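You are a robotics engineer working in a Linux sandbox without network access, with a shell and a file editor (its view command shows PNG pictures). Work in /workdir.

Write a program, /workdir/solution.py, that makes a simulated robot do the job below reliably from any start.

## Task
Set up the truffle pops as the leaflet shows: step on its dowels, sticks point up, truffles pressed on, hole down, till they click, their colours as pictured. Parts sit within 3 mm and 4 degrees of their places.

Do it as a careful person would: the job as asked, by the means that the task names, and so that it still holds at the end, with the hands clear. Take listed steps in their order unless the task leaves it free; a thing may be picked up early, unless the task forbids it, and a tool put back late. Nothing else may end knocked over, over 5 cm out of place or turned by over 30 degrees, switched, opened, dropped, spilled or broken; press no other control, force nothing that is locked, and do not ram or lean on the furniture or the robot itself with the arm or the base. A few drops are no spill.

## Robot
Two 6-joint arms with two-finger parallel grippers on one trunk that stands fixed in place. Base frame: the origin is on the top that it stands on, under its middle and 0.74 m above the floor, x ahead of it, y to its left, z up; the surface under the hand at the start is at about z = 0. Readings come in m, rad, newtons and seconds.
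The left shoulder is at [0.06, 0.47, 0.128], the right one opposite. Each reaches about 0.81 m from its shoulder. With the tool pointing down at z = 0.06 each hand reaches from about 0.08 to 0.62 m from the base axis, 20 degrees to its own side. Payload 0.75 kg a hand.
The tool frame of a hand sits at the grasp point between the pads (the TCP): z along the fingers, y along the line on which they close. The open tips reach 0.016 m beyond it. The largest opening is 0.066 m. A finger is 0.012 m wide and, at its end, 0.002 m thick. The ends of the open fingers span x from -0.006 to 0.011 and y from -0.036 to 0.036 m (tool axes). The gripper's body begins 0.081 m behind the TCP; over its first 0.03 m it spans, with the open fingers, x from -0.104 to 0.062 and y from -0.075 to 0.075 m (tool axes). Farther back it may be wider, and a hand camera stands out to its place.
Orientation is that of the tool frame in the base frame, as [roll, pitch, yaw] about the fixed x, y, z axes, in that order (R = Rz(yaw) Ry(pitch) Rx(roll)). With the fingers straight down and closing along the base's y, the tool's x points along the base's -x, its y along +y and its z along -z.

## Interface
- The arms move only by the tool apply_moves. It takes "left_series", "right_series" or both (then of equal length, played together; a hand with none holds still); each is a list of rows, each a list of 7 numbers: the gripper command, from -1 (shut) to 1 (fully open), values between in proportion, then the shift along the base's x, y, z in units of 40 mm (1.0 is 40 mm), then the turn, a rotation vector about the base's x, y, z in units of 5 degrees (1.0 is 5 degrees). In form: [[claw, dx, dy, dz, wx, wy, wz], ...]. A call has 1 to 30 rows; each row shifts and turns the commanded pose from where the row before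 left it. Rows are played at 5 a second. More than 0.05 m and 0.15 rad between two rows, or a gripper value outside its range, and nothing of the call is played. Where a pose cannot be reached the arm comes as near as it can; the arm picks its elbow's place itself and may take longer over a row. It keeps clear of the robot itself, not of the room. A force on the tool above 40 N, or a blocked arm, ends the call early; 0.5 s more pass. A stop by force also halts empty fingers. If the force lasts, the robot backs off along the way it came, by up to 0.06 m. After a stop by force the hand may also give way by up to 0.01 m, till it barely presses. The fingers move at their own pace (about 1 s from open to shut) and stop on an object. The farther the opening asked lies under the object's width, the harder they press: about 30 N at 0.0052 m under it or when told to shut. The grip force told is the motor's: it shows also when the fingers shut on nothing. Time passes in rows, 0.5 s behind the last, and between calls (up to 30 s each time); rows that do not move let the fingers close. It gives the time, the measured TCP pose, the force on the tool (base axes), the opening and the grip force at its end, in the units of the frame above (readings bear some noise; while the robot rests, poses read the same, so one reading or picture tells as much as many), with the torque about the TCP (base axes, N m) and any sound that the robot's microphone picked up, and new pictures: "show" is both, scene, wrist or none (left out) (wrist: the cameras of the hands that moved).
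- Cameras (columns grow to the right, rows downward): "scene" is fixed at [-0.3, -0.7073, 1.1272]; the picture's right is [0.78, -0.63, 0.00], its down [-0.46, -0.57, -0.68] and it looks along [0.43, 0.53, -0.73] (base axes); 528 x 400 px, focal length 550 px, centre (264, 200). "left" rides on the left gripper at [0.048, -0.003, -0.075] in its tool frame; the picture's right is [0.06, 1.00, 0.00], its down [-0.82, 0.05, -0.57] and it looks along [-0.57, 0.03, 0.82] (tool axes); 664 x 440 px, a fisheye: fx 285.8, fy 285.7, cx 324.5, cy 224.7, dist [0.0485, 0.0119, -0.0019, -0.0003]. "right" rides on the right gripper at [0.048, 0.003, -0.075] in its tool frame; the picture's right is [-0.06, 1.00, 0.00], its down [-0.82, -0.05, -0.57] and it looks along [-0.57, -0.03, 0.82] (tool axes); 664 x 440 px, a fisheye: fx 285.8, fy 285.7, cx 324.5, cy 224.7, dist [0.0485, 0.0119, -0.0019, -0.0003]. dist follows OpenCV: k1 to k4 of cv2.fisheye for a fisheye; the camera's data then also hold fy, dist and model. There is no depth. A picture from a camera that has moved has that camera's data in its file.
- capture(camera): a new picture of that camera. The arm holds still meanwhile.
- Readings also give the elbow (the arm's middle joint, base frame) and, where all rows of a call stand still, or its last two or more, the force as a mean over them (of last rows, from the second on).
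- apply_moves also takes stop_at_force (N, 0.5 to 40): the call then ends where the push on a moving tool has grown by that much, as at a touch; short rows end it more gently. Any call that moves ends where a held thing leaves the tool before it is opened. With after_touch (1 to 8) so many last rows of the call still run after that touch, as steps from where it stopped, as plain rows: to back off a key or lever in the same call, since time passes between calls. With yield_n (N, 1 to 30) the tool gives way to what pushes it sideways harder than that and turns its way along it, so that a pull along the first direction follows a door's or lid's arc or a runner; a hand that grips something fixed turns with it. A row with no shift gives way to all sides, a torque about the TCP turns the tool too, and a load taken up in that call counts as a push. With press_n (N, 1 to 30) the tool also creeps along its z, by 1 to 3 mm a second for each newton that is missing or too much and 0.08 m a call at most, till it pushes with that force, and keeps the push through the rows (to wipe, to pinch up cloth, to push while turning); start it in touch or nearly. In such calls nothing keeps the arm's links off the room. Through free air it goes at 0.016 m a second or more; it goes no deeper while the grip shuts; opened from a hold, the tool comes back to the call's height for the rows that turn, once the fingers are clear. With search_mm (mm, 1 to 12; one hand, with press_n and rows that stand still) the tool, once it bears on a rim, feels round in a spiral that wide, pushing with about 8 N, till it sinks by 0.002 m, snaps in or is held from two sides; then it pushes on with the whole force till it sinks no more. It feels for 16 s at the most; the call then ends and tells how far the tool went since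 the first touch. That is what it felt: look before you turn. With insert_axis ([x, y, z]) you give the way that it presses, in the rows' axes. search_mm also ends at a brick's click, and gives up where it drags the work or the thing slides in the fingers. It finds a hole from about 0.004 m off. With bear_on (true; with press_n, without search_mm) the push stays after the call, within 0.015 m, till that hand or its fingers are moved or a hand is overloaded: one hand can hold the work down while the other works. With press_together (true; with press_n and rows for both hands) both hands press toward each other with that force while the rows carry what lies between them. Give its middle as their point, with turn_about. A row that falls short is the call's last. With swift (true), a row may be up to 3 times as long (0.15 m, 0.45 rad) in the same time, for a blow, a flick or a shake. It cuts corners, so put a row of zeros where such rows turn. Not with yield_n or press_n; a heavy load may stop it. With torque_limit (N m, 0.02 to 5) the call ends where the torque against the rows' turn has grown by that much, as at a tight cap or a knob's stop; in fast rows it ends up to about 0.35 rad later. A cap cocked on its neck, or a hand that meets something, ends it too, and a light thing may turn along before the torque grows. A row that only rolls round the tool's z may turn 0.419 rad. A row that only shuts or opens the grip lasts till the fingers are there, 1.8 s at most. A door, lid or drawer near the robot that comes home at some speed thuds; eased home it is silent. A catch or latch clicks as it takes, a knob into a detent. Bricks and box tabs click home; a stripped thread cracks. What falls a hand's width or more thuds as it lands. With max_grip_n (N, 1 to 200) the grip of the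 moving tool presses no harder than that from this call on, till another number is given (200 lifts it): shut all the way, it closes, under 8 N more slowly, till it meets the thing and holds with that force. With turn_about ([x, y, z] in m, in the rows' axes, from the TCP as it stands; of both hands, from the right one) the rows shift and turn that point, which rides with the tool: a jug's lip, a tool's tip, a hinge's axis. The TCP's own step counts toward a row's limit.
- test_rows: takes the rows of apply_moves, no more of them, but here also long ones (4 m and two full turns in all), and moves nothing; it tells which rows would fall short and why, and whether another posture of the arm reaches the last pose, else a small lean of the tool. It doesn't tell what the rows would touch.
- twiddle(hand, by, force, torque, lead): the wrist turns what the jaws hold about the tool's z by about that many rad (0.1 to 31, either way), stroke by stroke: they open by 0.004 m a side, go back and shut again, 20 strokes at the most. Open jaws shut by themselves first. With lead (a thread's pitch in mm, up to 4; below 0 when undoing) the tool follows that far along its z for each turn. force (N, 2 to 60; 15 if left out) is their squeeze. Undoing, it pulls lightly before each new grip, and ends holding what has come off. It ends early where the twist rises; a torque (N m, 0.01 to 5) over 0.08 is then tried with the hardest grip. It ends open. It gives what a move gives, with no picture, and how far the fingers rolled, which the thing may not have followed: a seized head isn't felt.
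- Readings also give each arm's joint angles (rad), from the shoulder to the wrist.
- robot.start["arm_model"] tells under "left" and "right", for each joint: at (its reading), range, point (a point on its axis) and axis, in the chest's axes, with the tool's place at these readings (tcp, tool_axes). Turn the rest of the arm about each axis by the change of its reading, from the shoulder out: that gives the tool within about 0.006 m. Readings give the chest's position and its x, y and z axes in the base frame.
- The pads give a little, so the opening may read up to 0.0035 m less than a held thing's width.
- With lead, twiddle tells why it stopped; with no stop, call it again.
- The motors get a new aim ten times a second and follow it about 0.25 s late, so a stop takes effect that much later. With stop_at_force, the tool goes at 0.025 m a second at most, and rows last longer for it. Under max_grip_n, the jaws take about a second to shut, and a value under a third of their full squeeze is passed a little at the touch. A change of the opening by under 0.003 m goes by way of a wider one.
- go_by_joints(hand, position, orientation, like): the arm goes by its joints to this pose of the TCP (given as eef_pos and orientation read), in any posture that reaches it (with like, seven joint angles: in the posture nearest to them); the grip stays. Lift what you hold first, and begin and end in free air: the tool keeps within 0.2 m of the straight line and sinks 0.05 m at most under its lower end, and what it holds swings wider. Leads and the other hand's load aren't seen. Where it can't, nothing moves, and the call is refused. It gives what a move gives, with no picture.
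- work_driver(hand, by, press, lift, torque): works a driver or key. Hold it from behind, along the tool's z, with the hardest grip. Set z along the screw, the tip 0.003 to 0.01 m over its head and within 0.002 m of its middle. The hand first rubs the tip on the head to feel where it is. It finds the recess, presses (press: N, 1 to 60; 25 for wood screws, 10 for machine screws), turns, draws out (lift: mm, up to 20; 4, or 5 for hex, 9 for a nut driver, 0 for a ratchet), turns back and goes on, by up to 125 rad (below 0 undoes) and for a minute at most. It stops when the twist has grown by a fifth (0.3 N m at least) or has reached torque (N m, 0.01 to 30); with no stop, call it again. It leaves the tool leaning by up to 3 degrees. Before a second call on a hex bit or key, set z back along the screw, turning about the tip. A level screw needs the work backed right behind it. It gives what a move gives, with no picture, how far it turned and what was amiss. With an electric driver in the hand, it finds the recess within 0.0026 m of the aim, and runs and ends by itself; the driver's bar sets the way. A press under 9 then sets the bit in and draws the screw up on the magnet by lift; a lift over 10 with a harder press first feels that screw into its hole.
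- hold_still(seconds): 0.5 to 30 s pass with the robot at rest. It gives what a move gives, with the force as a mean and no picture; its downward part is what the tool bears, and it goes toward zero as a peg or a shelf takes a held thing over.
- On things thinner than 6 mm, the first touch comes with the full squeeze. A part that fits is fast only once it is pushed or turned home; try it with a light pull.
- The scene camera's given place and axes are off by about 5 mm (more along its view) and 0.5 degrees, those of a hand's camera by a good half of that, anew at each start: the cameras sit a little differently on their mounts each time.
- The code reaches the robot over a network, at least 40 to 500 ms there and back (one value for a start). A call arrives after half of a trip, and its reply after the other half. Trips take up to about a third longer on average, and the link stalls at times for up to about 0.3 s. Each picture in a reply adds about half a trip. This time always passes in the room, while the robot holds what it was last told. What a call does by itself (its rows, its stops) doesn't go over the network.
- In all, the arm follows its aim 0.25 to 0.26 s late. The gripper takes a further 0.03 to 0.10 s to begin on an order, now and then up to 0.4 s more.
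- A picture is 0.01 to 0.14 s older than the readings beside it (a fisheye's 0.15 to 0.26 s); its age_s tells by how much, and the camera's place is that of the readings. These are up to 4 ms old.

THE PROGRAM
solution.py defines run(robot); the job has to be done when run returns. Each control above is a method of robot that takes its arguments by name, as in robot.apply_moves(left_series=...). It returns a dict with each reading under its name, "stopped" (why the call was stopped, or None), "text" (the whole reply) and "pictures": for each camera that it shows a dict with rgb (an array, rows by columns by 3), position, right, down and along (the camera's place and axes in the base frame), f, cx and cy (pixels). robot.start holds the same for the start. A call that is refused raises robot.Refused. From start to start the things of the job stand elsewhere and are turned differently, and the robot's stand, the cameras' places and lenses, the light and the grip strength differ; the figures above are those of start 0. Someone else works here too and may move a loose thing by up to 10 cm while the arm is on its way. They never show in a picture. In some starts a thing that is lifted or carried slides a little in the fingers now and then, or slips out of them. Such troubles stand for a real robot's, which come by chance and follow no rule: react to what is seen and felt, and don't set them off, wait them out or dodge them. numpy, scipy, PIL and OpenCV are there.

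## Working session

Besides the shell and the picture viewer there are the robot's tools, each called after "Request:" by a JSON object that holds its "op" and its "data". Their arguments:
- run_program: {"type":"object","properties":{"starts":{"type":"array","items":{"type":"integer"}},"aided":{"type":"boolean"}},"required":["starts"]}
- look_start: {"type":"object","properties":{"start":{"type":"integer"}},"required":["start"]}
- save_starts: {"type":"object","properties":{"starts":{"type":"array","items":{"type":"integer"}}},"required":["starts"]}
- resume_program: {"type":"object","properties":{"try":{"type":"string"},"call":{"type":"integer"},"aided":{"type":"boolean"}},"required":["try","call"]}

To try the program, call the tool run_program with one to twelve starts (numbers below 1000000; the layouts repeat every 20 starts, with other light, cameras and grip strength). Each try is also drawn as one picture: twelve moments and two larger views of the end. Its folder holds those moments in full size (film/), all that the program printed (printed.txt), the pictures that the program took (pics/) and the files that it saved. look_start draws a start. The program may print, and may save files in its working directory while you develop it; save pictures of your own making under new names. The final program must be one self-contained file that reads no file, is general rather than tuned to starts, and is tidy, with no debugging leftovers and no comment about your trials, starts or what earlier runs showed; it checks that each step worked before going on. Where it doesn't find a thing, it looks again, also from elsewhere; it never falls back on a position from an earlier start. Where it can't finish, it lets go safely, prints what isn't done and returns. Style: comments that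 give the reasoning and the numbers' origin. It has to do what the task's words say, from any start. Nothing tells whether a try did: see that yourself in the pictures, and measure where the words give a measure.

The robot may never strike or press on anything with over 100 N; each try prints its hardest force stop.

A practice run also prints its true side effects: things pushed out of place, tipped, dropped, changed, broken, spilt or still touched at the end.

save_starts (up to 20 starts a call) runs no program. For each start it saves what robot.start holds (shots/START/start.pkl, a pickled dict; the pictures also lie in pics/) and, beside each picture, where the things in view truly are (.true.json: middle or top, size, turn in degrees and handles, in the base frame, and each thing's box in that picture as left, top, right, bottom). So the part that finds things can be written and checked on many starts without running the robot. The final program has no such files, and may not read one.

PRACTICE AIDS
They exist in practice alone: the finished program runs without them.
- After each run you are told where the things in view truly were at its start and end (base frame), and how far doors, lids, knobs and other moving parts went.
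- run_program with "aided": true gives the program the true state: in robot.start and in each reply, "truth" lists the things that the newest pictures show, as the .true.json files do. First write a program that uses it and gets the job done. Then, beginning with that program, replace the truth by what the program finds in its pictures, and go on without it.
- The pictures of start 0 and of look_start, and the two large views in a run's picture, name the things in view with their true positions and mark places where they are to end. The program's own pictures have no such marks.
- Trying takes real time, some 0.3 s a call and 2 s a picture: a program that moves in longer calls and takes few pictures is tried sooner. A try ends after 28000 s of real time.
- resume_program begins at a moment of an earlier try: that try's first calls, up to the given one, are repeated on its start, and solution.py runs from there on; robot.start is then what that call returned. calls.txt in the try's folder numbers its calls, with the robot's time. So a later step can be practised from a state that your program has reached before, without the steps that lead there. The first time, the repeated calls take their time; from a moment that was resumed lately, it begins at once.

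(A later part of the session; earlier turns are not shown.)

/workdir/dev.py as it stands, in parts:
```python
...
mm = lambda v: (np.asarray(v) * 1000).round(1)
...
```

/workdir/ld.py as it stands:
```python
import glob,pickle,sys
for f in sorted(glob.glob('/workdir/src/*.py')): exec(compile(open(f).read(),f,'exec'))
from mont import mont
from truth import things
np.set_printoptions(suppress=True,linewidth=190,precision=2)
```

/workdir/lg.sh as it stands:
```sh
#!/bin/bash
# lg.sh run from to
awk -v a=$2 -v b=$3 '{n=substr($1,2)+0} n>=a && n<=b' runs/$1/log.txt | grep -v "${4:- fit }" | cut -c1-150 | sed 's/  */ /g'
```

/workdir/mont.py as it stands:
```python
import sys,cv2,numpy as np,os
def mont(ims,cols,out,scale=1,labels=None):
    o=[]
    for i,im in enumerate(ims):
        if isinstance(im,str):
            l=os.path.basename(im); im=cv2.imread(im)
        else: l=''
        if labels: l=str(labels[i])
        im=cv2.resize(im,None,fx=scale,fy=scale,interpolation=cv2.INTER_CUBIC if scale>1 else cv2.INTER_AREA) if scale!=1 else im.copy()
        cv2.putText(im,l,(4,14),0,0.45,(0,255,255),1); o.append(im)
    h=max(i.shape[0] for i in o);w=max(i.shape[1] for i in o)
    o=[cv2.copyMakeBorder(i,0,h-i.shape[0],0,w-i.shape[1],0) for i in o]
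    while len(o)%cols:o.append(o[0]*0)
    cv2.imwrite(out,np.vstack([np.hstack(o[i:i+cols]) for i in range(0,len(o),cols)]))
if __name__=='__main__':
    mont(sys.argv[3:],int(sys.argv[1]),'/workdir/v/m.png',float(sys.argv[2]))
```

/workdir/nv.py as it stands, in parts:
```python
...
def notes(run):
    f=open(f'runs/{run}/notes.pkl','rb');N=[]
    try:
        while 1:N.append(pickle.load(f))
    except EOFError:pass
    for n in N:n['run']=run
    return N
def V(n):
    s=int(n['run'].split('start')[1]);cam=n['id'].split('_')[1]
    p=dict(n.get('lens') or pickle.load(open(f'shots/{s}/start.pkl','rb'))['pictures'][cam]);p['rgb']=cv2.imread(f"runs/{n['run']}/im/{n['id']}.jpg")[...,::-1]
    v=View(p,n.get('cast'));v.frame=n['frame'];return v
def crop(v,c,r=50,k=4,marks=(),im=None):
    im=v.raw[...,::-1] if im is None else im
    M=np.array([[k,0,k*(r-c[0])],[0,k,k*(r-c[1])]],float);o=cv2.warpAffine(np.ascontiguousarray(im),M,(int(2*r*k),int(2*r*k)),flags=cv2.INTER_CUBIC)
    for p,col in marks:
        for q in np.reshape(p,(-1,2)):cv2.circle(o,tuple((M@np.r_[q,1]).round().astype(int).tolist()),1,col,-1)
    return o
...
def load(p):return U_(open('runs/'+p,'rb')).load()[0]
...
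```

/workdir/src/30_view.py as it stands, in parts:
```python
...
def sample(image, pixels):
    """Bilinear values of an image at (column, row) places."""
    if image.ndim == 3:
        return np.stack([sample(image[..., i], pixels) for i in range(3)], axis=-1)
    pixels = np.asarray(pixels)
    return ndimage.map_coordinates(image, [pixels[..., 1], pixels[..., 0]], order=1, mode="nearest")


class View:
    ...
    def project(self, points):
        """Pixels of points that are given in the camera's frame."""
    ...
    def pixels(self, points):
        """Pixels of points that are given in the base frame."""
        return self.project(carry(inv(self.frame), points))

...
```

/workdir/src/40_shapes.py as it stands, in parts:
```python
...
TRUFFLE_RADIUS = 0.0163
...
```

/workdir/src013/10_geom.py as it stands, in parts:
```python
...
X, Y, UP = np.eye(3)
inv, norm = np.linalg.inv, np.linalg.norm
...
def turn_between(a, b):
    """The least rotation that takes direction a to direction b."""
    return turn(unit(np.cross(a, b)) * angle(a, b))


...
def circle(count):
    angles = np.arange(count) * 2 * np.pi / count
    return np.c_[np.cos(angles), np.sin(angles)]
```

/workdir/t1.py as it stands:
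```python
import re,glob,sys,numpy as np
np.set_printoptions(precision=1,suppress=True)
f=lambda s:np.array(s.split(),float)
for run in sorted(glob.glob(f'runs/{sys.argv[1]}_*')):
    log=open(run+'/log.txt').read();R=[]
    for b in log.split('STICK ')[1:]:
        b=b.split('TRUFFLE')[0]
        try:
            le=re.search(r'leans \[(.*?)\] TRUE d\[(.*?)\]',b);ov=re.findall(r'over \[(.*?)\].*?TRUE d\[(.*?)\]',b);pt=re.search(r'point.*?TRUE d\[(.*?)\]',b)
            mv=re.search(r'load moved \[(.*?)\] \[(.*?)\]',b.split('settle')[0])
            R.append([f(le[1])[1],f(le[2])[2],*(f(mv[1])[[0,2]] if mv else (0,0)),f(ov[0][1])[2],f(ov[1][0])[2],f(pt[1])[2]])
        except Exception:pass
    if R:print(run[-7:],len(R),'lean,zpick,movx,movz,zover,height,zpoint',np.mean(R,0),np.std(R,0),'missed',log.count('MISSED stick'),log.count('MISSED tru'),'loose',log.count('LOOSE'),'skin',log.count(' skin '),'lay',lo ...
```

```bash
cd /workdir && ./lg.sh 015_start25 122 165; echo; ./lg.sh 015_start36 40 60; python3 t1.py 015
```

```text
[122 343] socket TRUE d[-5.1 -2.3 -1.1] z0.07 yaw-92.0 tilt0
[123 345] socket TRUE d[-4.6 -2.7 -1.2] z0.07 yaw-92.0 tilt0
[124 348] socket TRUE d[-4.5 -2.8 -1.2] z0.07 yaw-92.0 tilt0
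[125 349] grip stick tries 1 miss [-1.8 -0.4 2.1] opening 0.0036
[125 349] socket TRUE d[-3.4 -2.8 -1.2] z0.07 yaw-92.0 tilt0
[125 349] leans [0. 0.6 0. ] TRUE d[-4. -2.7 -1.2] z0.07 yaw-92.0 tilt0
[127 354] merit 15.1
[128 359] load moved [1.7 0. 0. ] [ 0. -1.2 0. ]
[130 363] settle [ 2.5 -1.7 7.4]
[131 365] settle [1.7 0.6 3.1]
[132 368] settle [-0.8 0.1 -0.2]
[133 370] settle [-0.1 0.9 -0.4]
[134 373] over [-1.4 1.4 12.1] [ 1. 0.8 -0.4] [ 0. -1.3 2.5] TRUE d[-3.9 -2.7 -3. ] z0.079 yaw-100.0 tilt1
[135 375] over [1.2 1.3 4.7] [ 0.9 0.4 -0.5] [ 2.4 -6.5 12.2] TRUE d[-3.8 -1.5 -3.6] z0.071 yaw-100.0 tilt0
[137 379] over [2.5 1.3 5.1] [ 0.3 -0.4 0.1] [ 4.4 -5.6 9.3] TRUE d[-4.6 -1.1 -3.8] z0.071 yaw-100.0 tilt1
[139 383] over [4. 1.4 6.1] [ 0.4 -0.8 0. ] [ 1.6 -1.6 9.7] TRUE d[-5. -1.1 -4.6] z0.071 yaw-100.0 tilt1
[140 385] SETBACK the stick doesn't go right down
[147 408] merit 15.3
[149 419] load moved [-0. -0.3 -1.5] [-0.2 -0. -0. ]
[151 424] settle [ 0.1 1.5 -0.5]
[152 426] settle [ 0.6 -1.7 0.9]
[153 429] settle [-1. 1.3 0.6]
[154 431] settle [-0.5 -1.2 0.2]
[155 434] load moved [-1.3 0. -0.5] [0. 0.9 0. ]
[155 434] settle [-0.6 1.6 -1.9]
[156 436] settle [ 0.5 -0.2 -0.1]
[157 439] over [-0.4 1.4 11.5] [ 1.2 0. -0.5] [ 0.7 -1.9 2.8] TRUE d[-3.2 -3. -2.7] z0.079 yaw-96.0 tilt1
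[158 441] over [0.4 1.6 4.5] [ 1.6 0.2 -0.7] [-1.4 3.1 6.7] TRUE d[-2.9 -3.1 -3.5] z0.071 yaw-95.0 tilt1
[160 445] over [2.3 1.4 5.5] [ 0.4 -0.2 0.2] [ 3.8 -6.3 9.6] TRUE d[-3.2 -2.1 -4.2] z0.071 yaw-92.0 tilt1
[162 449] over [3.1 1.6 6.2] [ 0.4 -0.7 0.1] [-0.3 -0.3 8.2] TRUE d[-3.6 -1.8 -4.7] z0.071 yaw-89.0 tilt1
[163 451] SETBACK the stick doesn't go right down

[40 119] socket TRUE d[-1. -2.1 -0.7] z0.07 yaw-91.0 tilt0
[41 121] socket TRUE d[-1.1 -2.5 -0.6] z0.07 yaw-91.0 tilt0
[42 123] socket TRUE d[-1.2 -2.6 -0.6] z0.07 yaw-91.0 tilt0
[43 124] socket TRUE d[-1.2 -2.6 -0.6] z0.07 yaw-91.0 tilt0
[44 126] grip stick tries 2 miss [2. 0.2 0.6] opening 0.0037
[44 126] socket TRUE d[-1.3 -2.6 -0.6] z0.07 yaw-91.0 tilt0
[44 126] leans [-0. -0.1 -0. ] TRUE d[-0.8 -2.6 -0.6] z0.07 yaw-91.0 tilt0
[46 130] merit 15.1
[49 138] settle [ 0.9 -1. 0.3]
[50 140] settle [0.2 0.3 1. ]
[51 142] over [0.5 0.5 9.1] [0.1 0. 0.3] [ 0.4 -0.7 2.4] TRUE d[-1.5 -3. -2.4] z0.108 yaw-77.0 tilt1
[52 144] over [2.4 0.7 4. ] [ 0.3 -0.6 0.3] [ 2.8 -5.9 11.6] TRUE d[-1.2 -1.7 -3.3] z0.102 yaw-77.0 tilt2
[54 147] over [2. 0.6 3.9] [ 0.2 -0.9 -0. ] [ 1.5 -1.9 8.5] TRUE d[-1.8 -2.4 -3.2] z0.102 yaw-76.0 tilt1
[56 151] over [2.4 0.5 3.7] [ 0.1 -0.7 0. ] [ 0.2 -0.4 9.3] TRUE d[-1.1 -2. -3. ] z0.102 yaw-76.0 tilt1
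[57 153] SETBACK the stick doesn't go right down
start23 8 lean,zpick,movx,movz,zover,height,zpoint [-0.1 -0.1  0.5  0.1 -1.1  0.7 -0.6] [0.4 0.3 0.6 0.2 1.  0.6 0.5] missed 0 0 loose 0 skin 0 lay 4
start24 8 lean,zpick,movx,movz,zover,height,zpoint [ 0.1 -0.2  0.7  0.1 -1.4  1.  -0.4] [0.5 0.2 0.7 0.2 0.7 1.  0.4] missed 0 0 loose 1 skin 2 lay 5
start25 8 lean,zpick,movx,movz,zover,height,zpoint [ 0.1 -1.1  1.2  0.1 -1.5  2.8 -0.2] [0.3 0.6 0.8 0.3 1.3 3.  0.4] missed 3 0 loose 0 skin 0 lay 12
start26 8 lean,zpick,movx,movz,zover,height,zpoint [-0.1 -0.2  1.   0.1 -1.4  0.8 -0.3] [0.7 0.2 0.8 0.2 0.4 1.  0.4] missed 0 0 loose 1 skin 1 lay 2
start27 11 lean,zpick,movx,movz,zover,height,zpoint [ 0.7 -0.3  2.2 -0.1  0.3 -0.2  0.1] [0.8 0.4 0.5 0.2 0.5 0.6 0.3] missed 0 0 loose 0 skin 1 lay 0
start28 8 lean,zpick,movx,movz,zover,height,zpoint [-0.1  0.1  0.9  0.1 -0.8  0.9  0.7] [0.3 0.3 0.8 0.2 1.3 1.5 0.3] missed 0 0 loose 0 skin 0 lay 5
start29 8 lean,zpick,movx,movz,zover,height,zpoint [ 0.  -1.2  0.8 -0.3 -1.5  2.2  0.4] [0.2 0.4 0.8 0.7 1.3 2.3 0.4] missed 1 0 loose 0 skin 6 lay 5
start31 8 lean,zpick,movx,movz,zover,height,zpoint [ 0.3 -0.5  1.1 -0.1 -1.1  1.  -0.2] [0.3 0.2 0.8 0.7 0.9 0.8 0.5] missed 0 0 loose 0 skin 2 lay 1
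start32 8 lean,zpick,movx,movz,zover,height,zpoint [ 0.1 -0.9  1.4 -0.1 -0.6  0.9  0.5] [0.8 0.3 1.  1.  1.2 1.5 0.5] missed 0 0 loose 1 skin 0 lay 0
start33 7 lean,zpick,movx,movz,zover,height,zpoint [ 0.  -1.2  0.7  0.1 -1.2  0.9  0.5] [0.2 0.2 0.8 0.2 0.7 1.3 0.7] missed 0 0 loose 0 skin 0 lay 0
start36 8 lean,zpick,movx,movz,zover,height,zpoint [ 0.1 -0.9  1.1 -0.3 -0.5  2.2 -0.2] [0.3 0.3 0.7 0.7 1.2 4.  0.7] missed 1 0 loose 0 skin 7 lay 3
```

```bash
cd /workdir && ./lg.sh 015_start24 432 460; echo;  ./lg.sh 015_start24 490 503; sed -n '440,453p' runs/015_start24/calls.txt | cut -c1-200; python3 -c "
import pickle
s=pickle.load(open('shots/0/start.pkl','rb'));print(s['arm_model']['right'])"
```

```text
[435 1184] laid [ 330.6 -198.7 34.6] [1.2 1.2 7.4] TRUE d[-0.6 -0.3 0.4] z0.035 yaw-167.0 tilt76
[438 1189] lies TRUE d[-1.6 13.7 -1.6] z0.033 yaw-165.0 tilt127
[438 1189] merit -17.6
[439 1193] ball [ 329.2 -185.1 33.4] 0.187 1.0 dark 0.61 tilt 132 TRUE d[-0.2 0.1 -0.4] z0.033 yaw-165.0 tilt127
[439 1193] merit -40.0
[439 1193] TRUFFLE right almond -> 6 lean -36
[440 1197] ball [ 329.3 -184.5 34.1] 0.155 1.0 dark 0.87 tilt 132 TRUE d[-0.3 -0.5 -1.1] z0.033 yaw-165.0 tilt127
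[441 1199] ball [ 329.3 -184. 33.6] 0.106 1.0 dark 0.89 tilt 132 TRUE d[-0.3 -1. -0.6] z0.033 yaw-165.0 tilt127
[442 1201] ball [ 329.4 -184.1 34. ] 0.094 0.96 dark 0.88 tilt 132 TRUE d[-0.4 -0.9 -1. ] z0.033 yaw-165.0 tilt127
[443 1203] grip truffle tries 1 miss [ 0.7 0.2 -0.1] opening 0.0297
[443 1203] ball [ 329.1 -184. 34.3] 0.094 0.83 dark 0.87 tilt 132 TRUE d[-0.1 -1. -1.3] z0.033 yaw-164.0 tilt127
[446 1208] >> right hand out of reach, approached as far as the arm can: row 4 (row 4: joint 5 at its end (1 is at the shoulder); short by 0.024 m 
[446 1208] SETBACK the right arm fell short
[449 1212] >> right hand out of reach, approached as far as the arm can: row 2 (row 2: joint 5 at its end (1 is at the shoulder); short by 0.004 m 
[449 1212] SETBACK the right arm fell short
[452 1215] >> right hand out of reach, approached as far as the arm can: row 2 (row 2: joint 5 at its end (1 is at the shoulder); short by 0.007 m 
[452 1215] SETBACK the right arm fell short
[460 1243] hole left 0 0.79 0.9456261 TRUE d[0.4 0.4 0.2] z0.254 yaw159.0 tilt45
[460 1243] hole right 0 0.88 0.6609915 TRUE d[0.4 0.4 0.2] z0.254 yaw159.0 tilt45
[460 1243] hole off [-2.9 -2.8 -3.7] tilt 46
[460 1243] LAY [ 330. -200. 29.] tilt 69

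[492 1322] lies TRUE d[ 5.2 -2.3 1.1] z0.034 yaw155.0 tilt62
[492 1322] merit 11.0
[493 1326] ball [ 337.1 -199.8 33.8] 0.182 1.0 dark 0.98 tilt 62 TRUE d[-0.1 -0.2 0.2] z0.034 yaw155.0 tilt62
[493 1326] merit 13.2
[493 1326] TRUFFLE right almond -> 6 lean -36
[494 1330] ball [ 337.6 -198.7 33.7] 0.156 1.0 dark 0.95 tilt 62 TRUE d[-0.6 -1.3 0.3] z0.034 yaw155.0 tilt62
[495 1332] ball [ 337.7 -198.1 33. ] 0.105 1.0 dark 0.88 tilt 62 TRUE d[-0.7 -1.9 1. ] z0.034 yaw155.0 tilt62
[496 1334] ball [ 336.9 -199. 34.1] 0.095 1.0 dark 0.9 tilt 62 TRUE d[ 0.1 -1. -0.1] z0.034 yaw155.0 tilt62
[497 1336] grip truffle tries 1 miss [-0.1 -0.2 -0.2] opening 0.0304
[497 1336] ball [ 336.9 -198.1 34.2] 0.094 0.83 dark 0.93 tilt 62 TRUE d[-0.9 -0.9 -0.2] z0.034 yaw155.0 tilt61
[500 1342] >> right hand out of reach, approached as far as the arm can: row 4 (row 4: joint 5 at its end (1 is at the shoulder); short by 0.012 m 
[500 1342] SETBACK the right arm fell short
440 1196.6 s apply_moves
441 1199.0 s apply_moves
442 1200.8 s apply_moves
443 1202.7 s apply_moves
444 1204.5 s apply_moves
445 1206.5 s apply_moves
446 1208.4 s apply_moves
447 1209.4 s apply_moves
448 1210.4 s apply_moves
449 1211.6 s apply_moves
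450 1212.6 s apply_moves
451 1213.6 s apply_moves
452 1214.8 s apply_moves
453 1215.9 s apply_moves
{'at': [0.96325, 0.61436, 0.0, 0.64542, 0.00157, 1.90555, 0.95278], 'range': [[-3.05433, 3.05433], [-1.81514, 1.22173], [0.0, 0.0], [0.03491, 3.10669], [-3.05433, 3.05433], [-1.8326, 2.19911], [-3.05433, 3.05433]], 'point': [[0.06, -0.47, -0.048], [0.06, -0.47, 0.0], [0.06, -0.47, 0.0], [0.1865, -0.2881, 0.2108], [0.2952, -0.1317, 0.272], [0.3495, -0.0535, 0.3026], [0.348, -0.0555, 0.1979]], 'axis': [[0.0, 0.0, 1.0], [-0.8211, 0.5708, 0.0], [0.0, 0.0, 0.0], [-0.8211, 0.5708, 0.0], [0.5434, 0.7817, 0.306], [-0.8214, 0.5704, 0.0015], [-0.0148, -0.0186, -0.9997]], 'slides': [False, False, False, False, False, False, False], 'tcp': [0.3466, -0.0573, 0.1029], 'tool_axes': [[-0.9998, -0.0101, 0.0142], [-0.0103, 0.9998, -0.0185], [-0.014, -0.0186, -0.9997]]}
```

```bash
cd /workdir && ./lg.sh 015_start23 283 296; echo;  ./lg.sh 015_start24 233 246; echo; ./lg.sh 015_start24 318 334; echo; ./lg.sh 015_start29 492 510
```

```text
[285 698] POP 4 TRUE d[ 3.2 -2. 0.1] z0.121 yaw9.0 tilt1
[285 698] merit -4.7
[288 707] ball [ 430.1 -218. 32.3] 0.176 1.0 dark 1.0 tilt 0 TRUE d[ 1.9 1. -3.3] z0.029 yaw52.0 tilt0
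[288 707] merit -4.7
[288 707] TRUFFLE right cocoa -> 5 lean 5
[289 709] SETBACK the cocoa truffle isn't where it was

[235 612] POP 1 TRUE d[ 0.2 -5. 0.6] z0.151 yaw-127.0 tilt3
[235 612] merit 29.9
[238 623] ball [ 200.6 -167.7 28.6] 0.183 1.0 dark 1.03 tilt 0 TRUE d[ 0.4 -0.3 0.4] z0.029 yaw3.0 tilt0
[238 623] merit 29.5
[238 623] TRUFFLE right cocoa -> 2 lean 5
[239 627] SETBACK the cocoa truffle isn't where it was
[246 644] merit 30.8

[318 860] >> heard: snap
[318 860] over [-0.4 0.3 0.3] [ 0.2 -0.2 0. ] [1.2 3.3 5.9] TRUE d[ 1.8 -0.1 -0.8] z0.121 yaw57.0 tilt1
[321 866] POP 4 TRUE d[ 0.1 -4.1 -0.6] z0.121 yaw56.0 tilt2
[323 871] merit 23.7
[325 877] SETBACK the cocoa truffle isn't where it was
[331 893] merit 22.6
[333 904] ball [ 152.7 -120.4 28.7] 0.182 1.0 dark 1.01 tilt 0 None
[333 904] merit 17.7
[333 904] TRUFFLE right cocoa -> 5 lean 20
[334 909] ball [ 152.6 -120.2 31. ] 0.137 1.0 dark 1.02 tilt 0 TRUE d[ 0.4 -0.8 -2. ] z0.029 yaw9.0 tilt0

[493 1212] laid [331.6 -99.9 36.2] [ 3.2 3. 11.6] TRUE d[-4.6 0.9 -3.2] z0.033 yaw35.0 tilt0
[496 1217] lies TRUE d[-4.6 0.9 -3.2] z0.033 yaw35.0 tilt0
[496 1217] merit 19.7
[499 1228] ball [ 334.8 -101. 34.4] 0.204 1.0 dark 0.99 tilt 0 TRUE d[-7.8 2. -1.4] z0.033 yaw35.0 tilt0
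[499 1228] merit 18.5
[499 1228] TRUFFLE left raspberry -> 7 lean 28
[500 1230] SETBACK the raspberry truffle isn't where it was
[509 1253] merit -4.6
```

```bash
cd /workdir && python3 mont.py 2 0.8 runs/015_start23/im/028[89]* runs/015_start24/im/023[89]* runs/015_start29/im/0499* runs/015_start29/im/0500* runs/015_start24/im/0325*; ./lg.sh 015_start23 297 310 | head; ./lg.sh 015_start24 246 250;  ./lg.sh 015_start29 509 514
```

```text
[300 737] merit -5.3
[302 742] ball [ 449.5 -148.1 31.4] 0.209 1.0 dark 1.03 tilt 0 TRUE d[ 1.5 1.1 -2.4] z0.029 yaw53.0 tilt0
[302 742] merit -6.5
[302 742] TRUFFLE right cocoa -> 5 lean 5
[303 746] ball [ 449.5 -149.2 31.8] 0.144 1.0 dark 1.0 tilt 0 TRUE d[ 1.5 2.2 -2.8] z0.029 yaw53.0 tilt0
[304 748] ball [ 450.3 -149.5 31. ] 0.102 1.0 dark 1.03 tilt 0 TRUE d[ 0.7 2.5 -2. ] z0.029 yaw53.0 tilt0
[305 750] ball [ 450.5 -149.7 30.6] 0.093 0.96 dark 1.03 tilt 0 TRUE d[ 0.5 2.7 -1.6] z0.029 yaw53.0 tilt0
[306 751] ball [ 450.5 -149.8 30.6] 0.093 0.96 dark 1.02 tilt 0 TRUE d[ 0.5 2.8 -1.6] z0.029 yaw53.0 tilt0
[307 752] ball [ 450.5 -149.9 31. ] 0.093 0.96 dark 1.03 tilt 0 TRUE d[ 0.5 2.9 -2. ] z0.029 yaw53.0 tilt0
[308 754] grip truffle tries 3 miss [-1.7 0.2 -0.9] opening 0.0296
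[246 644] merit 30.8
[248 653] ball [ 417.2 -368.3 29.3] 0.181 1.0 dark 1.03 tilt 0 TRUE d[-0.2 -0.7 0.7] z0.03 yaw133.0 tilt9
[248 653] merit 17.0
[248 653] TRUFFLE right cocoa -> 2 lean 20
[249 656] ball [ 418. -367.5 27.9] 0.14 1.0 dark 1.01 tilt 0 TRUE d[-1. -1.5 2.1] z0.03 yaw133.0 tilt9
[250 658] ball [ 418.5 -367.3 27.8] 0.103 1.0 dark 1.01 tilt 0 TRUE d[-1.5 -1.7 2.2] z0.03 yaw133.0 tilt9
[509 1253] merit -4.6
[511 1258] ball [ 326.3 -197.1 32.4] 0.18 0.96 dark 0.97 tilt 0 TRUE d[-2.3 2.1 0.6] z0.033 yaw32.0 tilt0
[511 1258] merit -8.4
[511 1258] TRUFFLE right raspberry -> 7 lean 5
[512 1261] ball [ 326. -197.9 33.3] 0.14 0.79 dark 1.02 tilt 0 TRUE d[-2. 2.9 -0.3] z0.033 yaw32.0 tilt0
[513 1263] ball [ 326.8 -197.4 33.8] 0.098 0.79 dark 0.94 tilt 0 TRUE d[-2.8 2.4 -0.8] z0.033 yaw32.0 tilt0
[514 1265] ball [ 325.9 -198.2 33.8] 0.089 0.75 dark 0.95 tilt 0 TRUE d[-1.9 3.2 -0.8] z0.033 yaw32.0 tilt0
```

View /workdir/v/m.png

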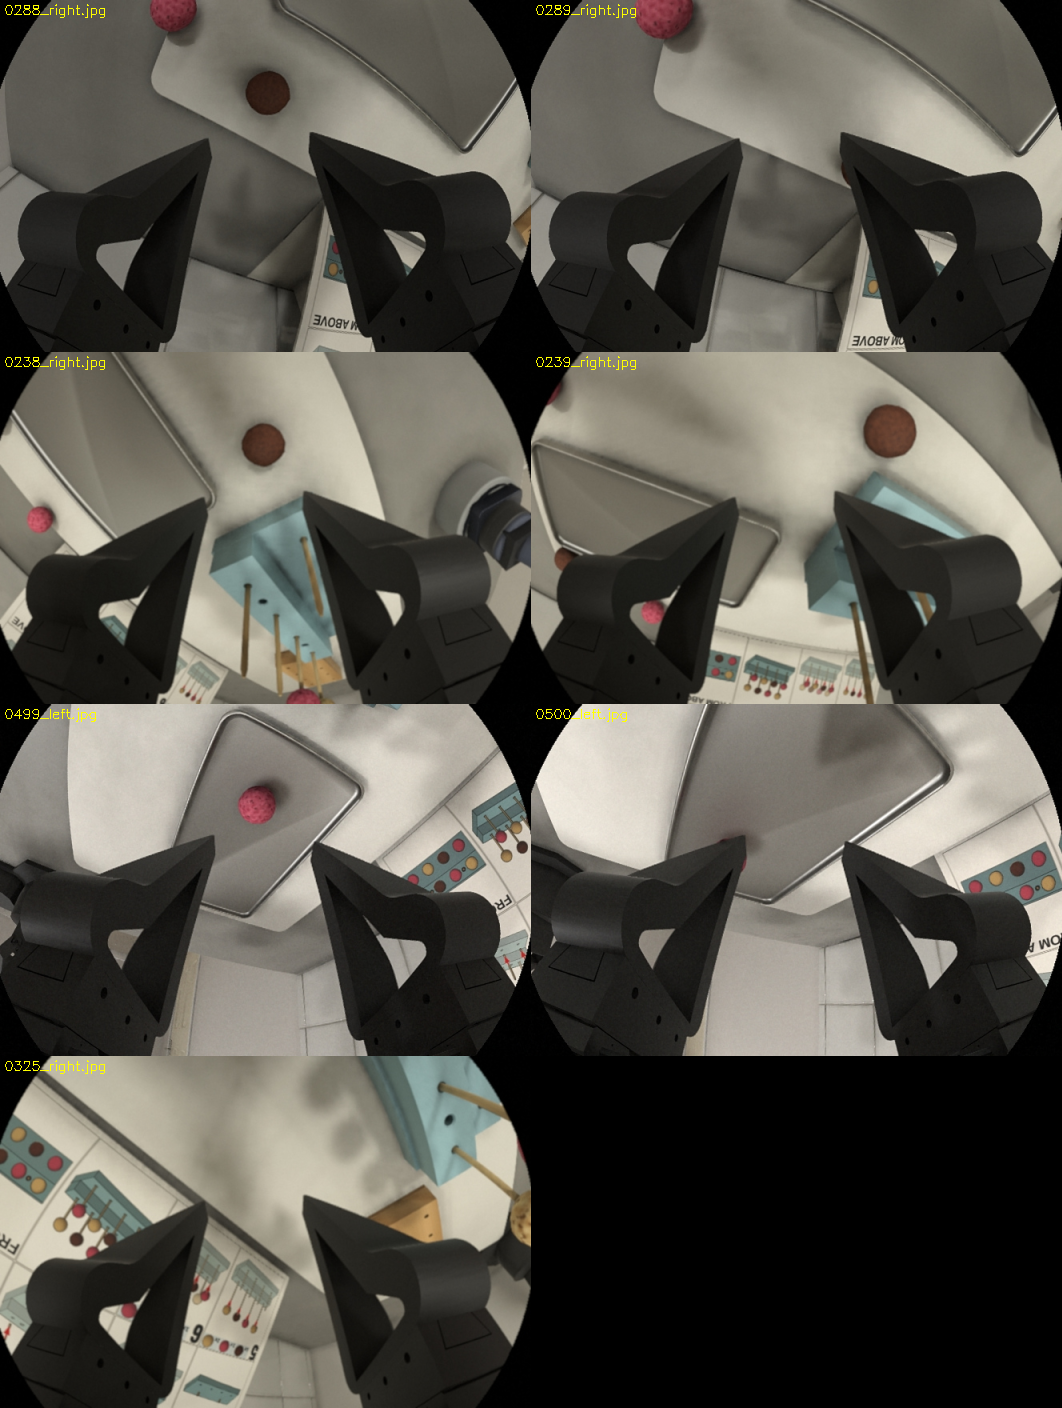

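```bash
cd /workdir && ./lg.sh 015_start33 168 186; ls runs/015_start33/im | sed -n '/017[0-9]/p;/018[0-9]/p'; python3 mont.py 2 1 runs/015_start33/im/0176* runs/015_start33/im/018[3-4]*; grep -h "left the tool" runs/*/log.txt | head
```

```text
[170 407] point 6 [-0. 0.6 -0. ] 0.51 0.44 TRUE d[ 4.8 -2.4 -0.1] z0.071 yaw-89.0 tilt3
[170 407] merit 28.9
[170 407] STICK left holder 3 -> 7 lean 5
[171 411] socket TRUE d[ 5.7 -2.6 -1.8] z0.07 yaw-90.0 tilt0
[172 413] socket TRUE d[ 6.1 -2.8 -1.8] z0.07 yaw-90.0 tilt0
[173 415] socket TRUE d[ 6.2 -2.8 -1.8] z0.07 yaw-90.0 tilt0
[174 417] grip stick tries 1 miss [-0.7 0.1 1.2] opening 0.0038
[174 417] socket TRUE d[ 6.3 -2.8 -1.8] z0.07 yaw-90.0 tilt0
[174 417] leans [-0. 0.4 -0. ] TRUE d[ 6.1 -2.6 -1.8] z0.07 yaw-90.0 tilt0
[176 421] merit 13.5
[177 424] >> stopped in row 13 (left hand): the held thing left the tool; the commanded pose is now the measured one
[177 424] SETBACK stopped in row 13 (left hand): the held thing left the tool; the commanded pose is now the measured one
[184 436] SETBACK no stick can be brought to the stand
0170_left.jpg
0171_left.jpg
0172_left.jpg
0173_left.jpg
0174_left.jpg
0176_left.jpg
0177_left.jpg
0184_left.jpg
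0187_left.jpg
[348 860]    >> stopped in row 12 (right hand): the held thing left the tool; the commanded pose is now the measured one
[348 860] SETBACK the right arm was stopped: stopped in row 12 (right hand): the held thing left the tool; the commanded pose is now the measured one
[177 424]    >> stopped in row 13 (left hand): the held thing left the tool; the commanded pose is now the measured one
[177 424] SETBACK stopped in row 13 (left hand): the held thing left the tool; the commanded pose is now the measured one
```

View /workdir/v/m.png

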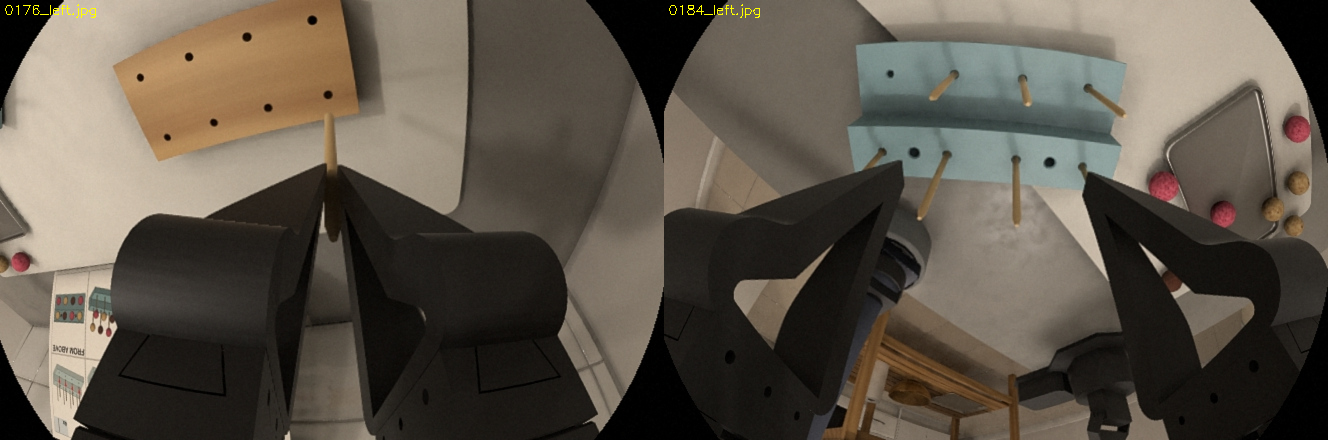

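```bash
cd /workdir && ls runs/015_start33 runs/015_start33/film; ls runs/015_start33/im | tail -30 | tr '\n' ' '; python3 mont.py 2 1 runs/015_start33/im/0177* $(ls runs/015_start33/film/* | tail -1)
```

```text
runs/015_start33:
calls.txt
ck
film
film.png
im
log.txt
notes.pkl
pics
printed.txt
solution.py

runs/015_start33/film:
00_0s.png
01_27s.png
02_57s.png
03_80s.png
04_107s.png
05_140s.png
06_165s.png
07_211s.png
08_264s.png
09_328s.png
10_411s.png
11_498s.png
0155_left.jpg 0156_left.jpg 0158_left.jpg 0159_left.jpg 0161_left.jpg 0162_left.jpg 0163_left.jpg 0164_left.jpg 0165_left.jpg 0166_left.jpg 0167_left.jpg 0170_left.jpg 0171_left.jpg 0172_left.jpg 0173_left.jpg 0174_left.jpg 0176_left.jpg 0177_left.jpg 0184_left.jpg 0187_left.jpg 0190_left.jpg 0193_left.jpg 0196_left.jpg 0199_left.jpg 0202_left.jpg 0205_left.jpg 0208_left.jpg 0211_left.jpg 0214_left.jpg 0217_left.jpg 
```

View /workdir/v/m.png

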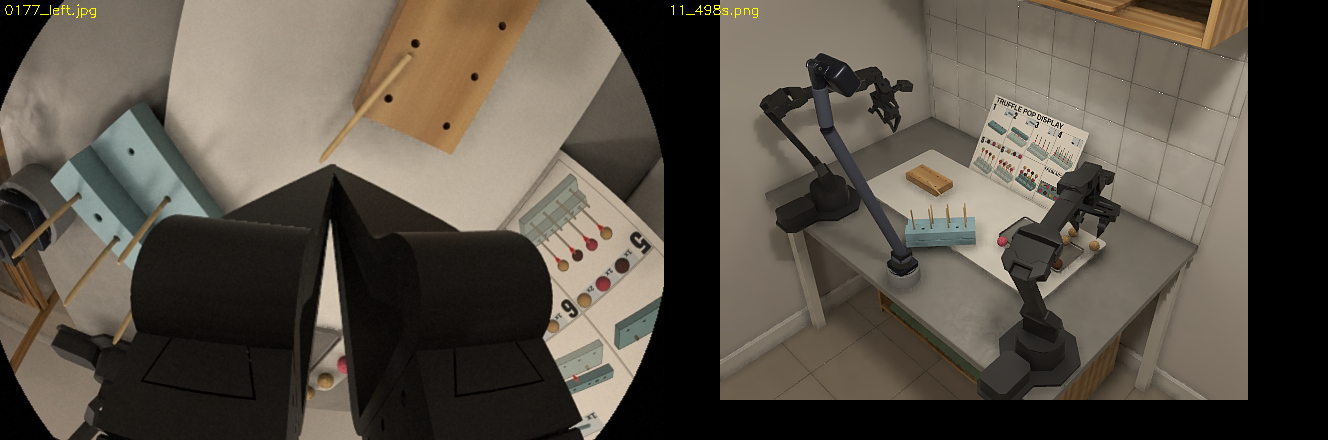

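```bash
cd /workdir && python3 - <<'E'
import json,glob,collections
c=collections.defaultdict(list)
for f in glob.glob('shots/*/pics/*.true.json')+glob.glob('runs/015_start28/pics/*.true.json'):
    for t in json.load(open(f))['things']:c[t['name']].append(t)
for k,v in c.items():print(k,len(v),v[0]['size'],v[0]['centre'],v[0].get('foot_top_z'))
E
ls runs/015_start28/pics | head -5; ls runs/015_start28/pics | wc -l; du -sh runs; df -h /workdir | tail -1
cat > r1.py <<'E'
from nv import *
ims=[];L=[]
for run in sorted(glob.glob('runs/015_*')):
    for n in notes(run[5:]):
        if n['tag']=='rims' and len(n['rims'])>25 and norm((n['rims']-n['middle'])[:,:2],axis=1).min()<.025:
            v=V(n);ims.append(crop(v,v.pixels(n['middle']),90,1.3,[(v.pixels(n['rims']+UP*.005),(0,0,255))]));L.append(run[-2:]+' '+n['id'])
print(len(ims));mont(ims[:36],6,'v/m.png',1,L)
E
python3 r1.py
```

```text
pop stand 60 [0.22, 0.11, 0.04] [0.175, 0.106, 0.034] [0.014, 0.054]
upper step 60 [0.22, 0.044, 0.03] [0.416, 0.197, 0.029] [0.014, 0.044]
pop stick 480 [0.005, 0.005, 0.1] [0.304, 0.413, 0.07] [0.02, 0.12]
raspberry truffle 180 [0.033, 0.031, 0.031] [0.24, -0.163, 0.029] [0.014, 0.045]
cocoa truffle 60 [0.033, 0.031, 0.031] [0.432, -0.217, 0.029] [0.014, 0.045]
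almond truffle 120 [0.033, 0.031, 0.031] [0.291, -0.346, 0.015] [-0.01, 0.041]
000_left.json
000_left.png
000_right.json
000_right.png
000_scene.json
888
3.6G	runs
/dev/vda        252G  5.0G   77G   7% /
45
```

View /workdir/v/m.png

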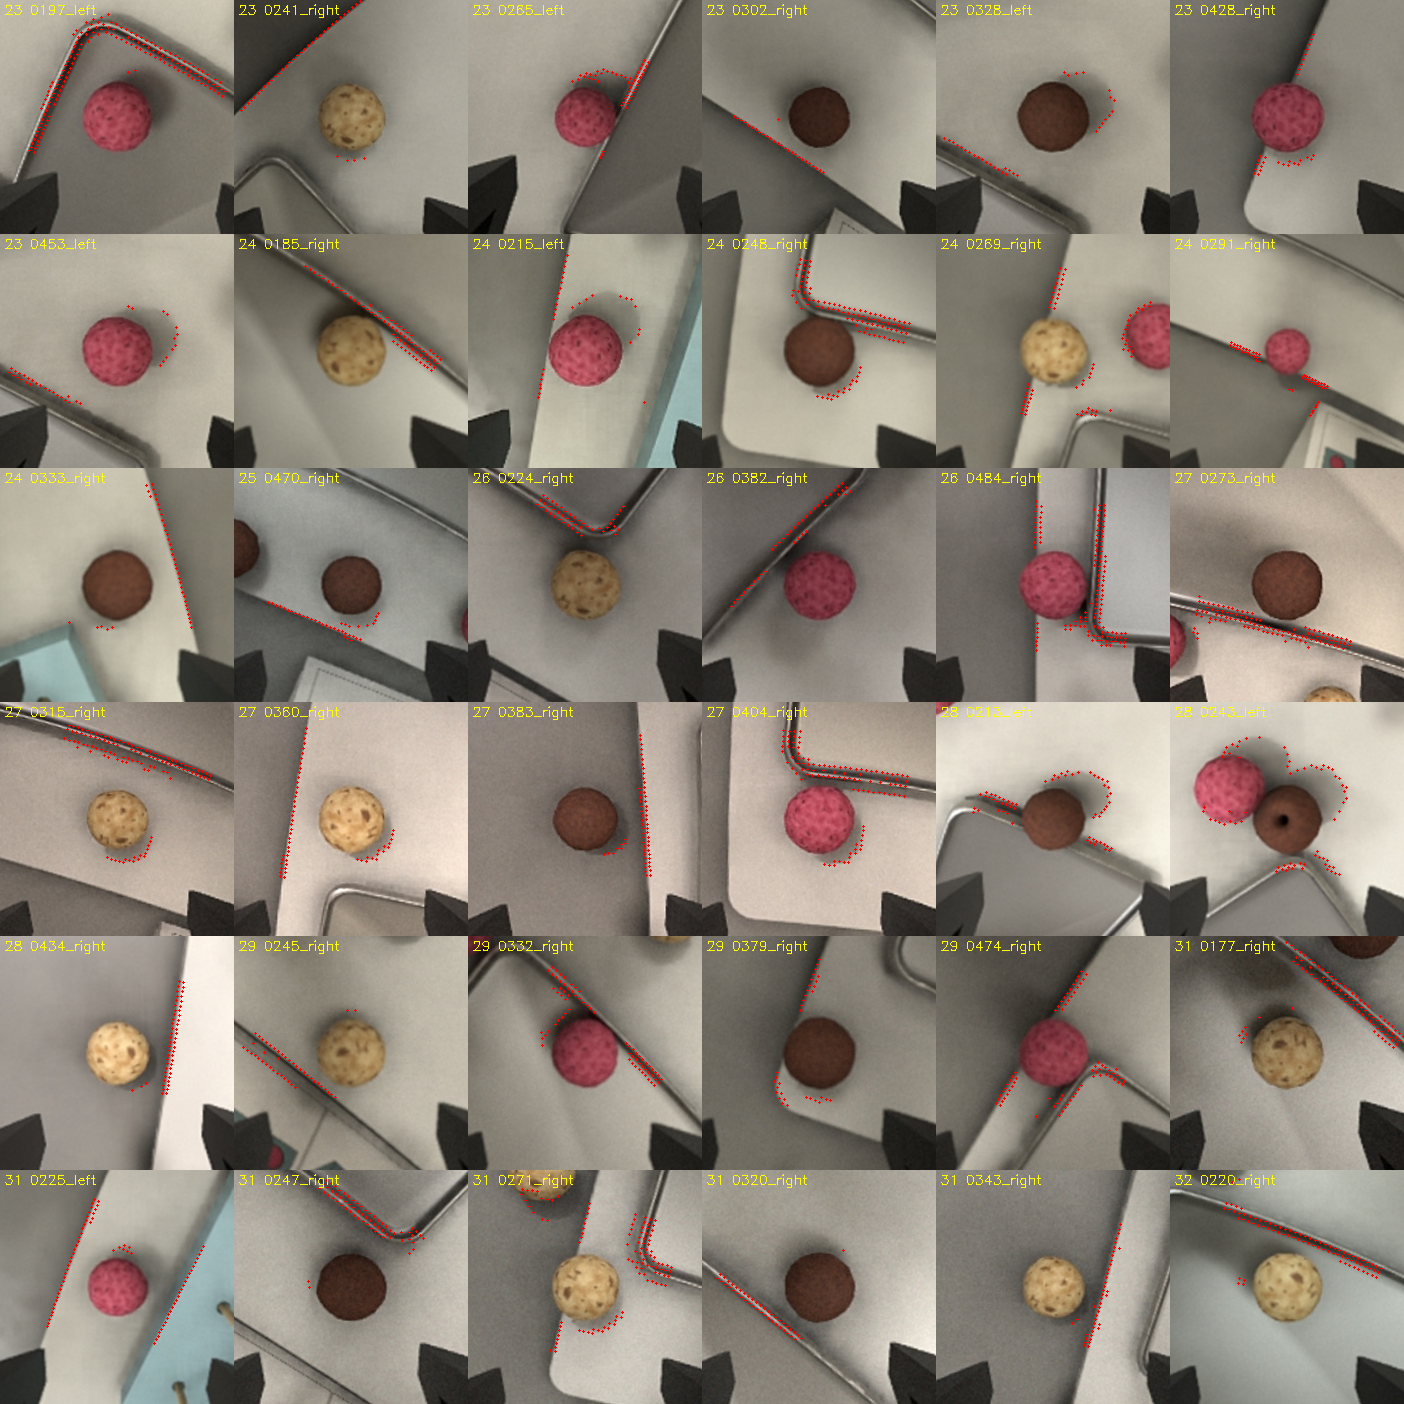

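```bash
cd /workdir && cat > r2.py <<'E'
from nv import *
run=sys.argv[1];ims=[];L=[]
c=np.array(list(map(float,sys.argv[2:5])))
for n in notes(run):
    if n['tag']=='rims':
        v=V(n);x,y=np.mgrid[.12:-.12:-.0007,.12:-.12:-.0007];P=np.dstack([x,y,0*x])+c
        im=sample(v.raw[...,::-1].astype(float),v.pixels(P)).astype(np.uint8).copy()
        im[::57]=(0,255,0);im[:,::57]=(0,255,0)
        ims.append(im);L.append(f"{n['id']} {mm(v.frame[:3,3]-c).round()}")
mont(ims[:8],4,'v/m.png',1,L)
E
python3 r2.py 015_start23 .33 -.16 .026
```

```text
(no output)
```

View /workdir/v/m.png

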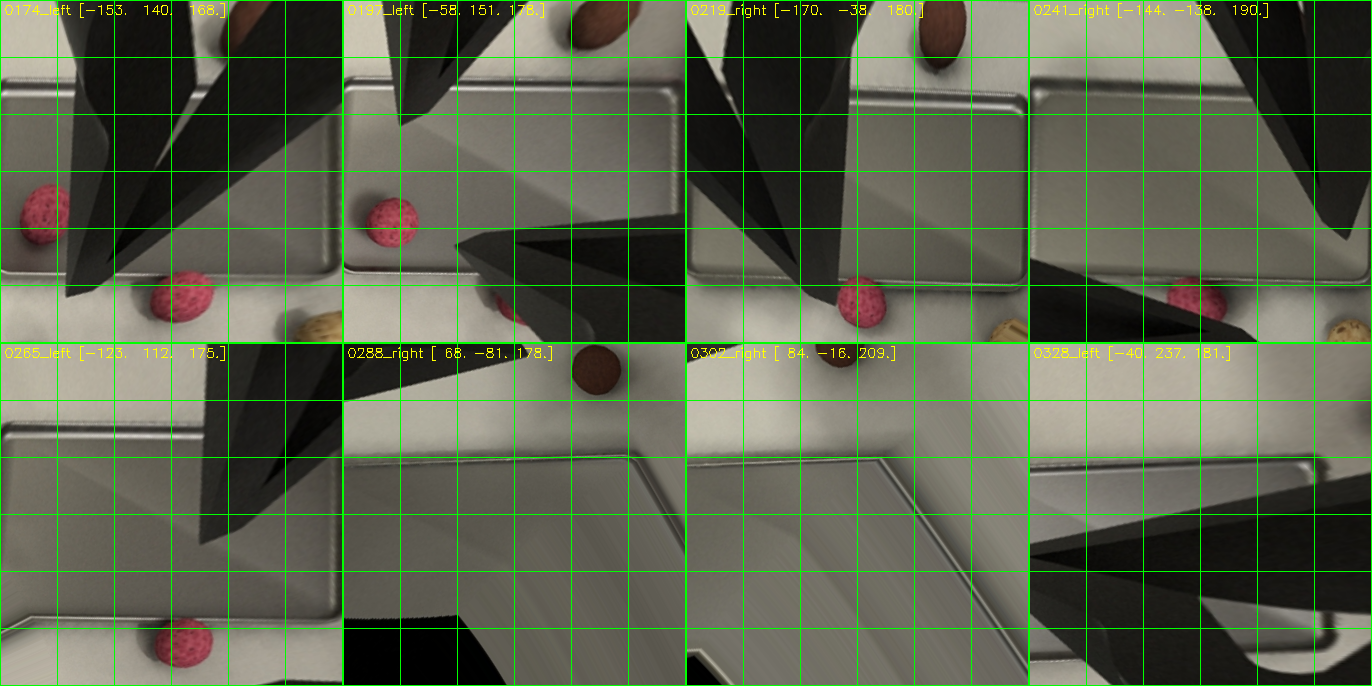

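```bash
cd /workdir && ./lg.sh 015_start26 226 250; cat sl.py; python3 sl.py 015 | head -70
```

```text
[226 606] ball [ 421.7 -170.6 28.1] 0.097 1.0 dark 0.98 tilt 0 TRUE d[-0.7 -5.4 0.9] z0.029 yaw9.0 tilt0
[227 608] ball [ 421.6 -170.8 28. ] 0.089 1.0 dark 0.98 tilt 0 TRUE d[-0.6 -5.2 1. ] z0.029 yaw9.0 tilt0
[228 610] ball [ 421.9 -170.5 28.3] 0.089 1.0 dark 0.99 tilt 0 TRUE d[-0.9 -5.5 0.7] z0.029 yaw9.0 tilt0
[229 612] grip truffle tries 2 miss [-1. -0.8 2.3] opening 0.0304
[229 612] ball [ 421.4 -170.7 28.4] 0.088 0.83 dark 1.04 tilt 0 TRUE d[-0.4 -5.3 0.6] z0.029 yaw9.0 tilt0
[235 629] hole left 0 0.83 0.33407936 TRUE d[ 0.7 -3.7 -0.3] z0.257 yaw36.0 tilt49
[235 629] hole off [-0.7 -0.7 0.3] tilt 51
[237 639] point 3 [ 0.3 0.6 -0. ] 0.51 0.3 TRUE d[ 1.5 -2.1 0.1] z0.102 yaw-97.0 tilt0
[239 643] settle [-0.2 0.8 -1.4]
[240 646] skin 0.23 True
[240 646] load moved [-8.1 -0.3 11.8] [-0. 0. -0.]
[240 646] settle [-5.2 -7.4 12.9]
[241 648] load moved [-1.8 0.4 2.6] [-0. -0. 0.]
[241 648] settle [-0.2 -2.6 4. ]
[242 651] settle [ 0.9 -0.6 -0.4]
[243 653] settle [ 1.1 -0.3 0.8]
[244 655] load moved [-3. 0.1 4.3] [-0. -0. -0.]
[244 655] over [-2.8 -0.6 11.6] [ 0.2 0.1 -0.1] [0.1 0.9 3.2] TRUE d[ 9.5 8.9 -20.3] z0.142 yaw18.0 tilt2
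[245 657] load moved [-2. 0.1 3.3] [-0. -0. -0.]
[245 657] over [-4.4 0.3 0.3] [-0.1 0.3 0.1] [0.6 0.1 2.8] TRUE d[ 11.3 9.6 -23.9] z0.127 yaw18.0 tilt2
[247 660] LOOSE
[248 662] SETBACK the right hand has no proper hold of the truffle
from nv import *
import re
for run in sorted(glob.glob(f'runs/{sys.argv[1]}_*')):
    run=run[5:];o=[];log=open(f'runs/{run}/log.txt').read()
    for n in notes(run):
        if n['tag']=='load':
            c=int(n['id'][:4])
            if re.search(r'\[%d \d+\] +(over|MISSED)'%c,log) or re.search(r'\[%d \d+\] +MISSED'%(c-1),log):continue
            p=UP*Load.GRIP[n['kind']][0];d=norm(carry(n['T'],p)-carry(n['T0'],p));r=norm(turn_of((inv(n['T'])@n['T0'])[:3,:3]))/DEG
            if d>.0018 or r>4:o.append(f"{c}{n['kind'][:3]}:{d*1e3:.0f}/{r:.0f}")
    print(run,*o)
015_start23 28ste:2/1 275tru:2/0
015_start24 31ste:2/1 123sti:2/1 191tru:8/0 199tru:4/3 200tru:5/4 201tru:9/8 202tru:3/4 203tru:3/3 204tru:6/7 302tru:8/6 303tru:8/6 304tru:19/0 307tru:17/0 309tru:1/4 312tru:6/6 313tru:6/7 314tru:5/6 315tru:5/7 316tru:2/4 510tru:7/5 511tru:7/5
015_start25 295sti:2/0 520tru:3/0 653tru:2/0 780tru:4/0
015_start26 71ste:7/2 73ste:4/2 240tru:14/0 241tru:3/0 271tru:9/0 352tru:2/4 391tru:4/0
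015_start27
015_start28 26ste:2/0 27ste:3/0 181sti:2/0 182sti:2/0
015_start29 188sti:2/0 299tru:1/5 463tru:4/1
015_start31 31ste:6/2 33ste:2/2 68sti:2/0 70sti:2/0 84sti:2/1 86sti:2/0
015_start32 30ste:2/0 90sti:2/1 205sti:2/0
015_start33 28ste:5/0
015_start34
015_start36 133sti:2/1 141sti:2/0 161sti:2/0 180sti:2/0 486tru:7/5 487tru:8/6 488tru:3/2 490tru:3/1 508tru:2/2
```

```bash
cd /workdir && cat vl.py; python3 - <<'E'
from nv import *
ims=[];L=[]
for run,cs in (('015_start26',(240,241,244,245)),('015_start24',(191,199,200,201,202,204,302,303,304,307,312,313)),('015_start36',(486,487))):
  for n in notes(run):
    if n['tag']=='load' and int(n['id'][:4]) in cs:
        v=V(n)
        def ring(T):
            c=T[:3,3];A=turn_between(UP,c);return v.project(c+np.c_[circle(40),np.zeros(40)]@A.T*TRUFFLE_RADIUS*1.015)
        ims.append(crop(v,(325,170),110,1.05,[(ring(n['T']),(0,0,255)),(ring(n['T0']),(0,255,0))]));L.append(run[-2:]+' '+n['id'])
mont(ims,6,'v/m.png',1,L)
E
```

```text
from nv import *
run=sys.argv[1];ids=[int(a) for a in sys.argv[2:]]
O=[]
for n in notes(run):
    if n['tag']=='load' and int(n['id'][:4]) in ids:
        v=V(n);mk=[]
        for T,c in((n['T'],(0,0,255)),(n['T0'],(0,255,0))):
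            if n['kind']=='stick':mk.append((v.project(carry(T,[[0,0,0],[0,0,.1],[0,.004,0],[0,-.004,0],[0,.004,.1],[0,-.004,.1]])),c))
            else:mk.append((v.project(T[:3,3]+np.c_[circle(24)*.0162,np.zeros(24)]@turn_between(UP,T[:3,3]).T),c))
        o=crop(v,(325,190),110,2.2,mk);cv2.putText(o,n['id'],(3,14),0,.5,(0,255,255));O.append(o[:,90:-90] if n['kind']=='stick' else o)
cv2.imwrite('v/m.png',np.hstack(O))
```

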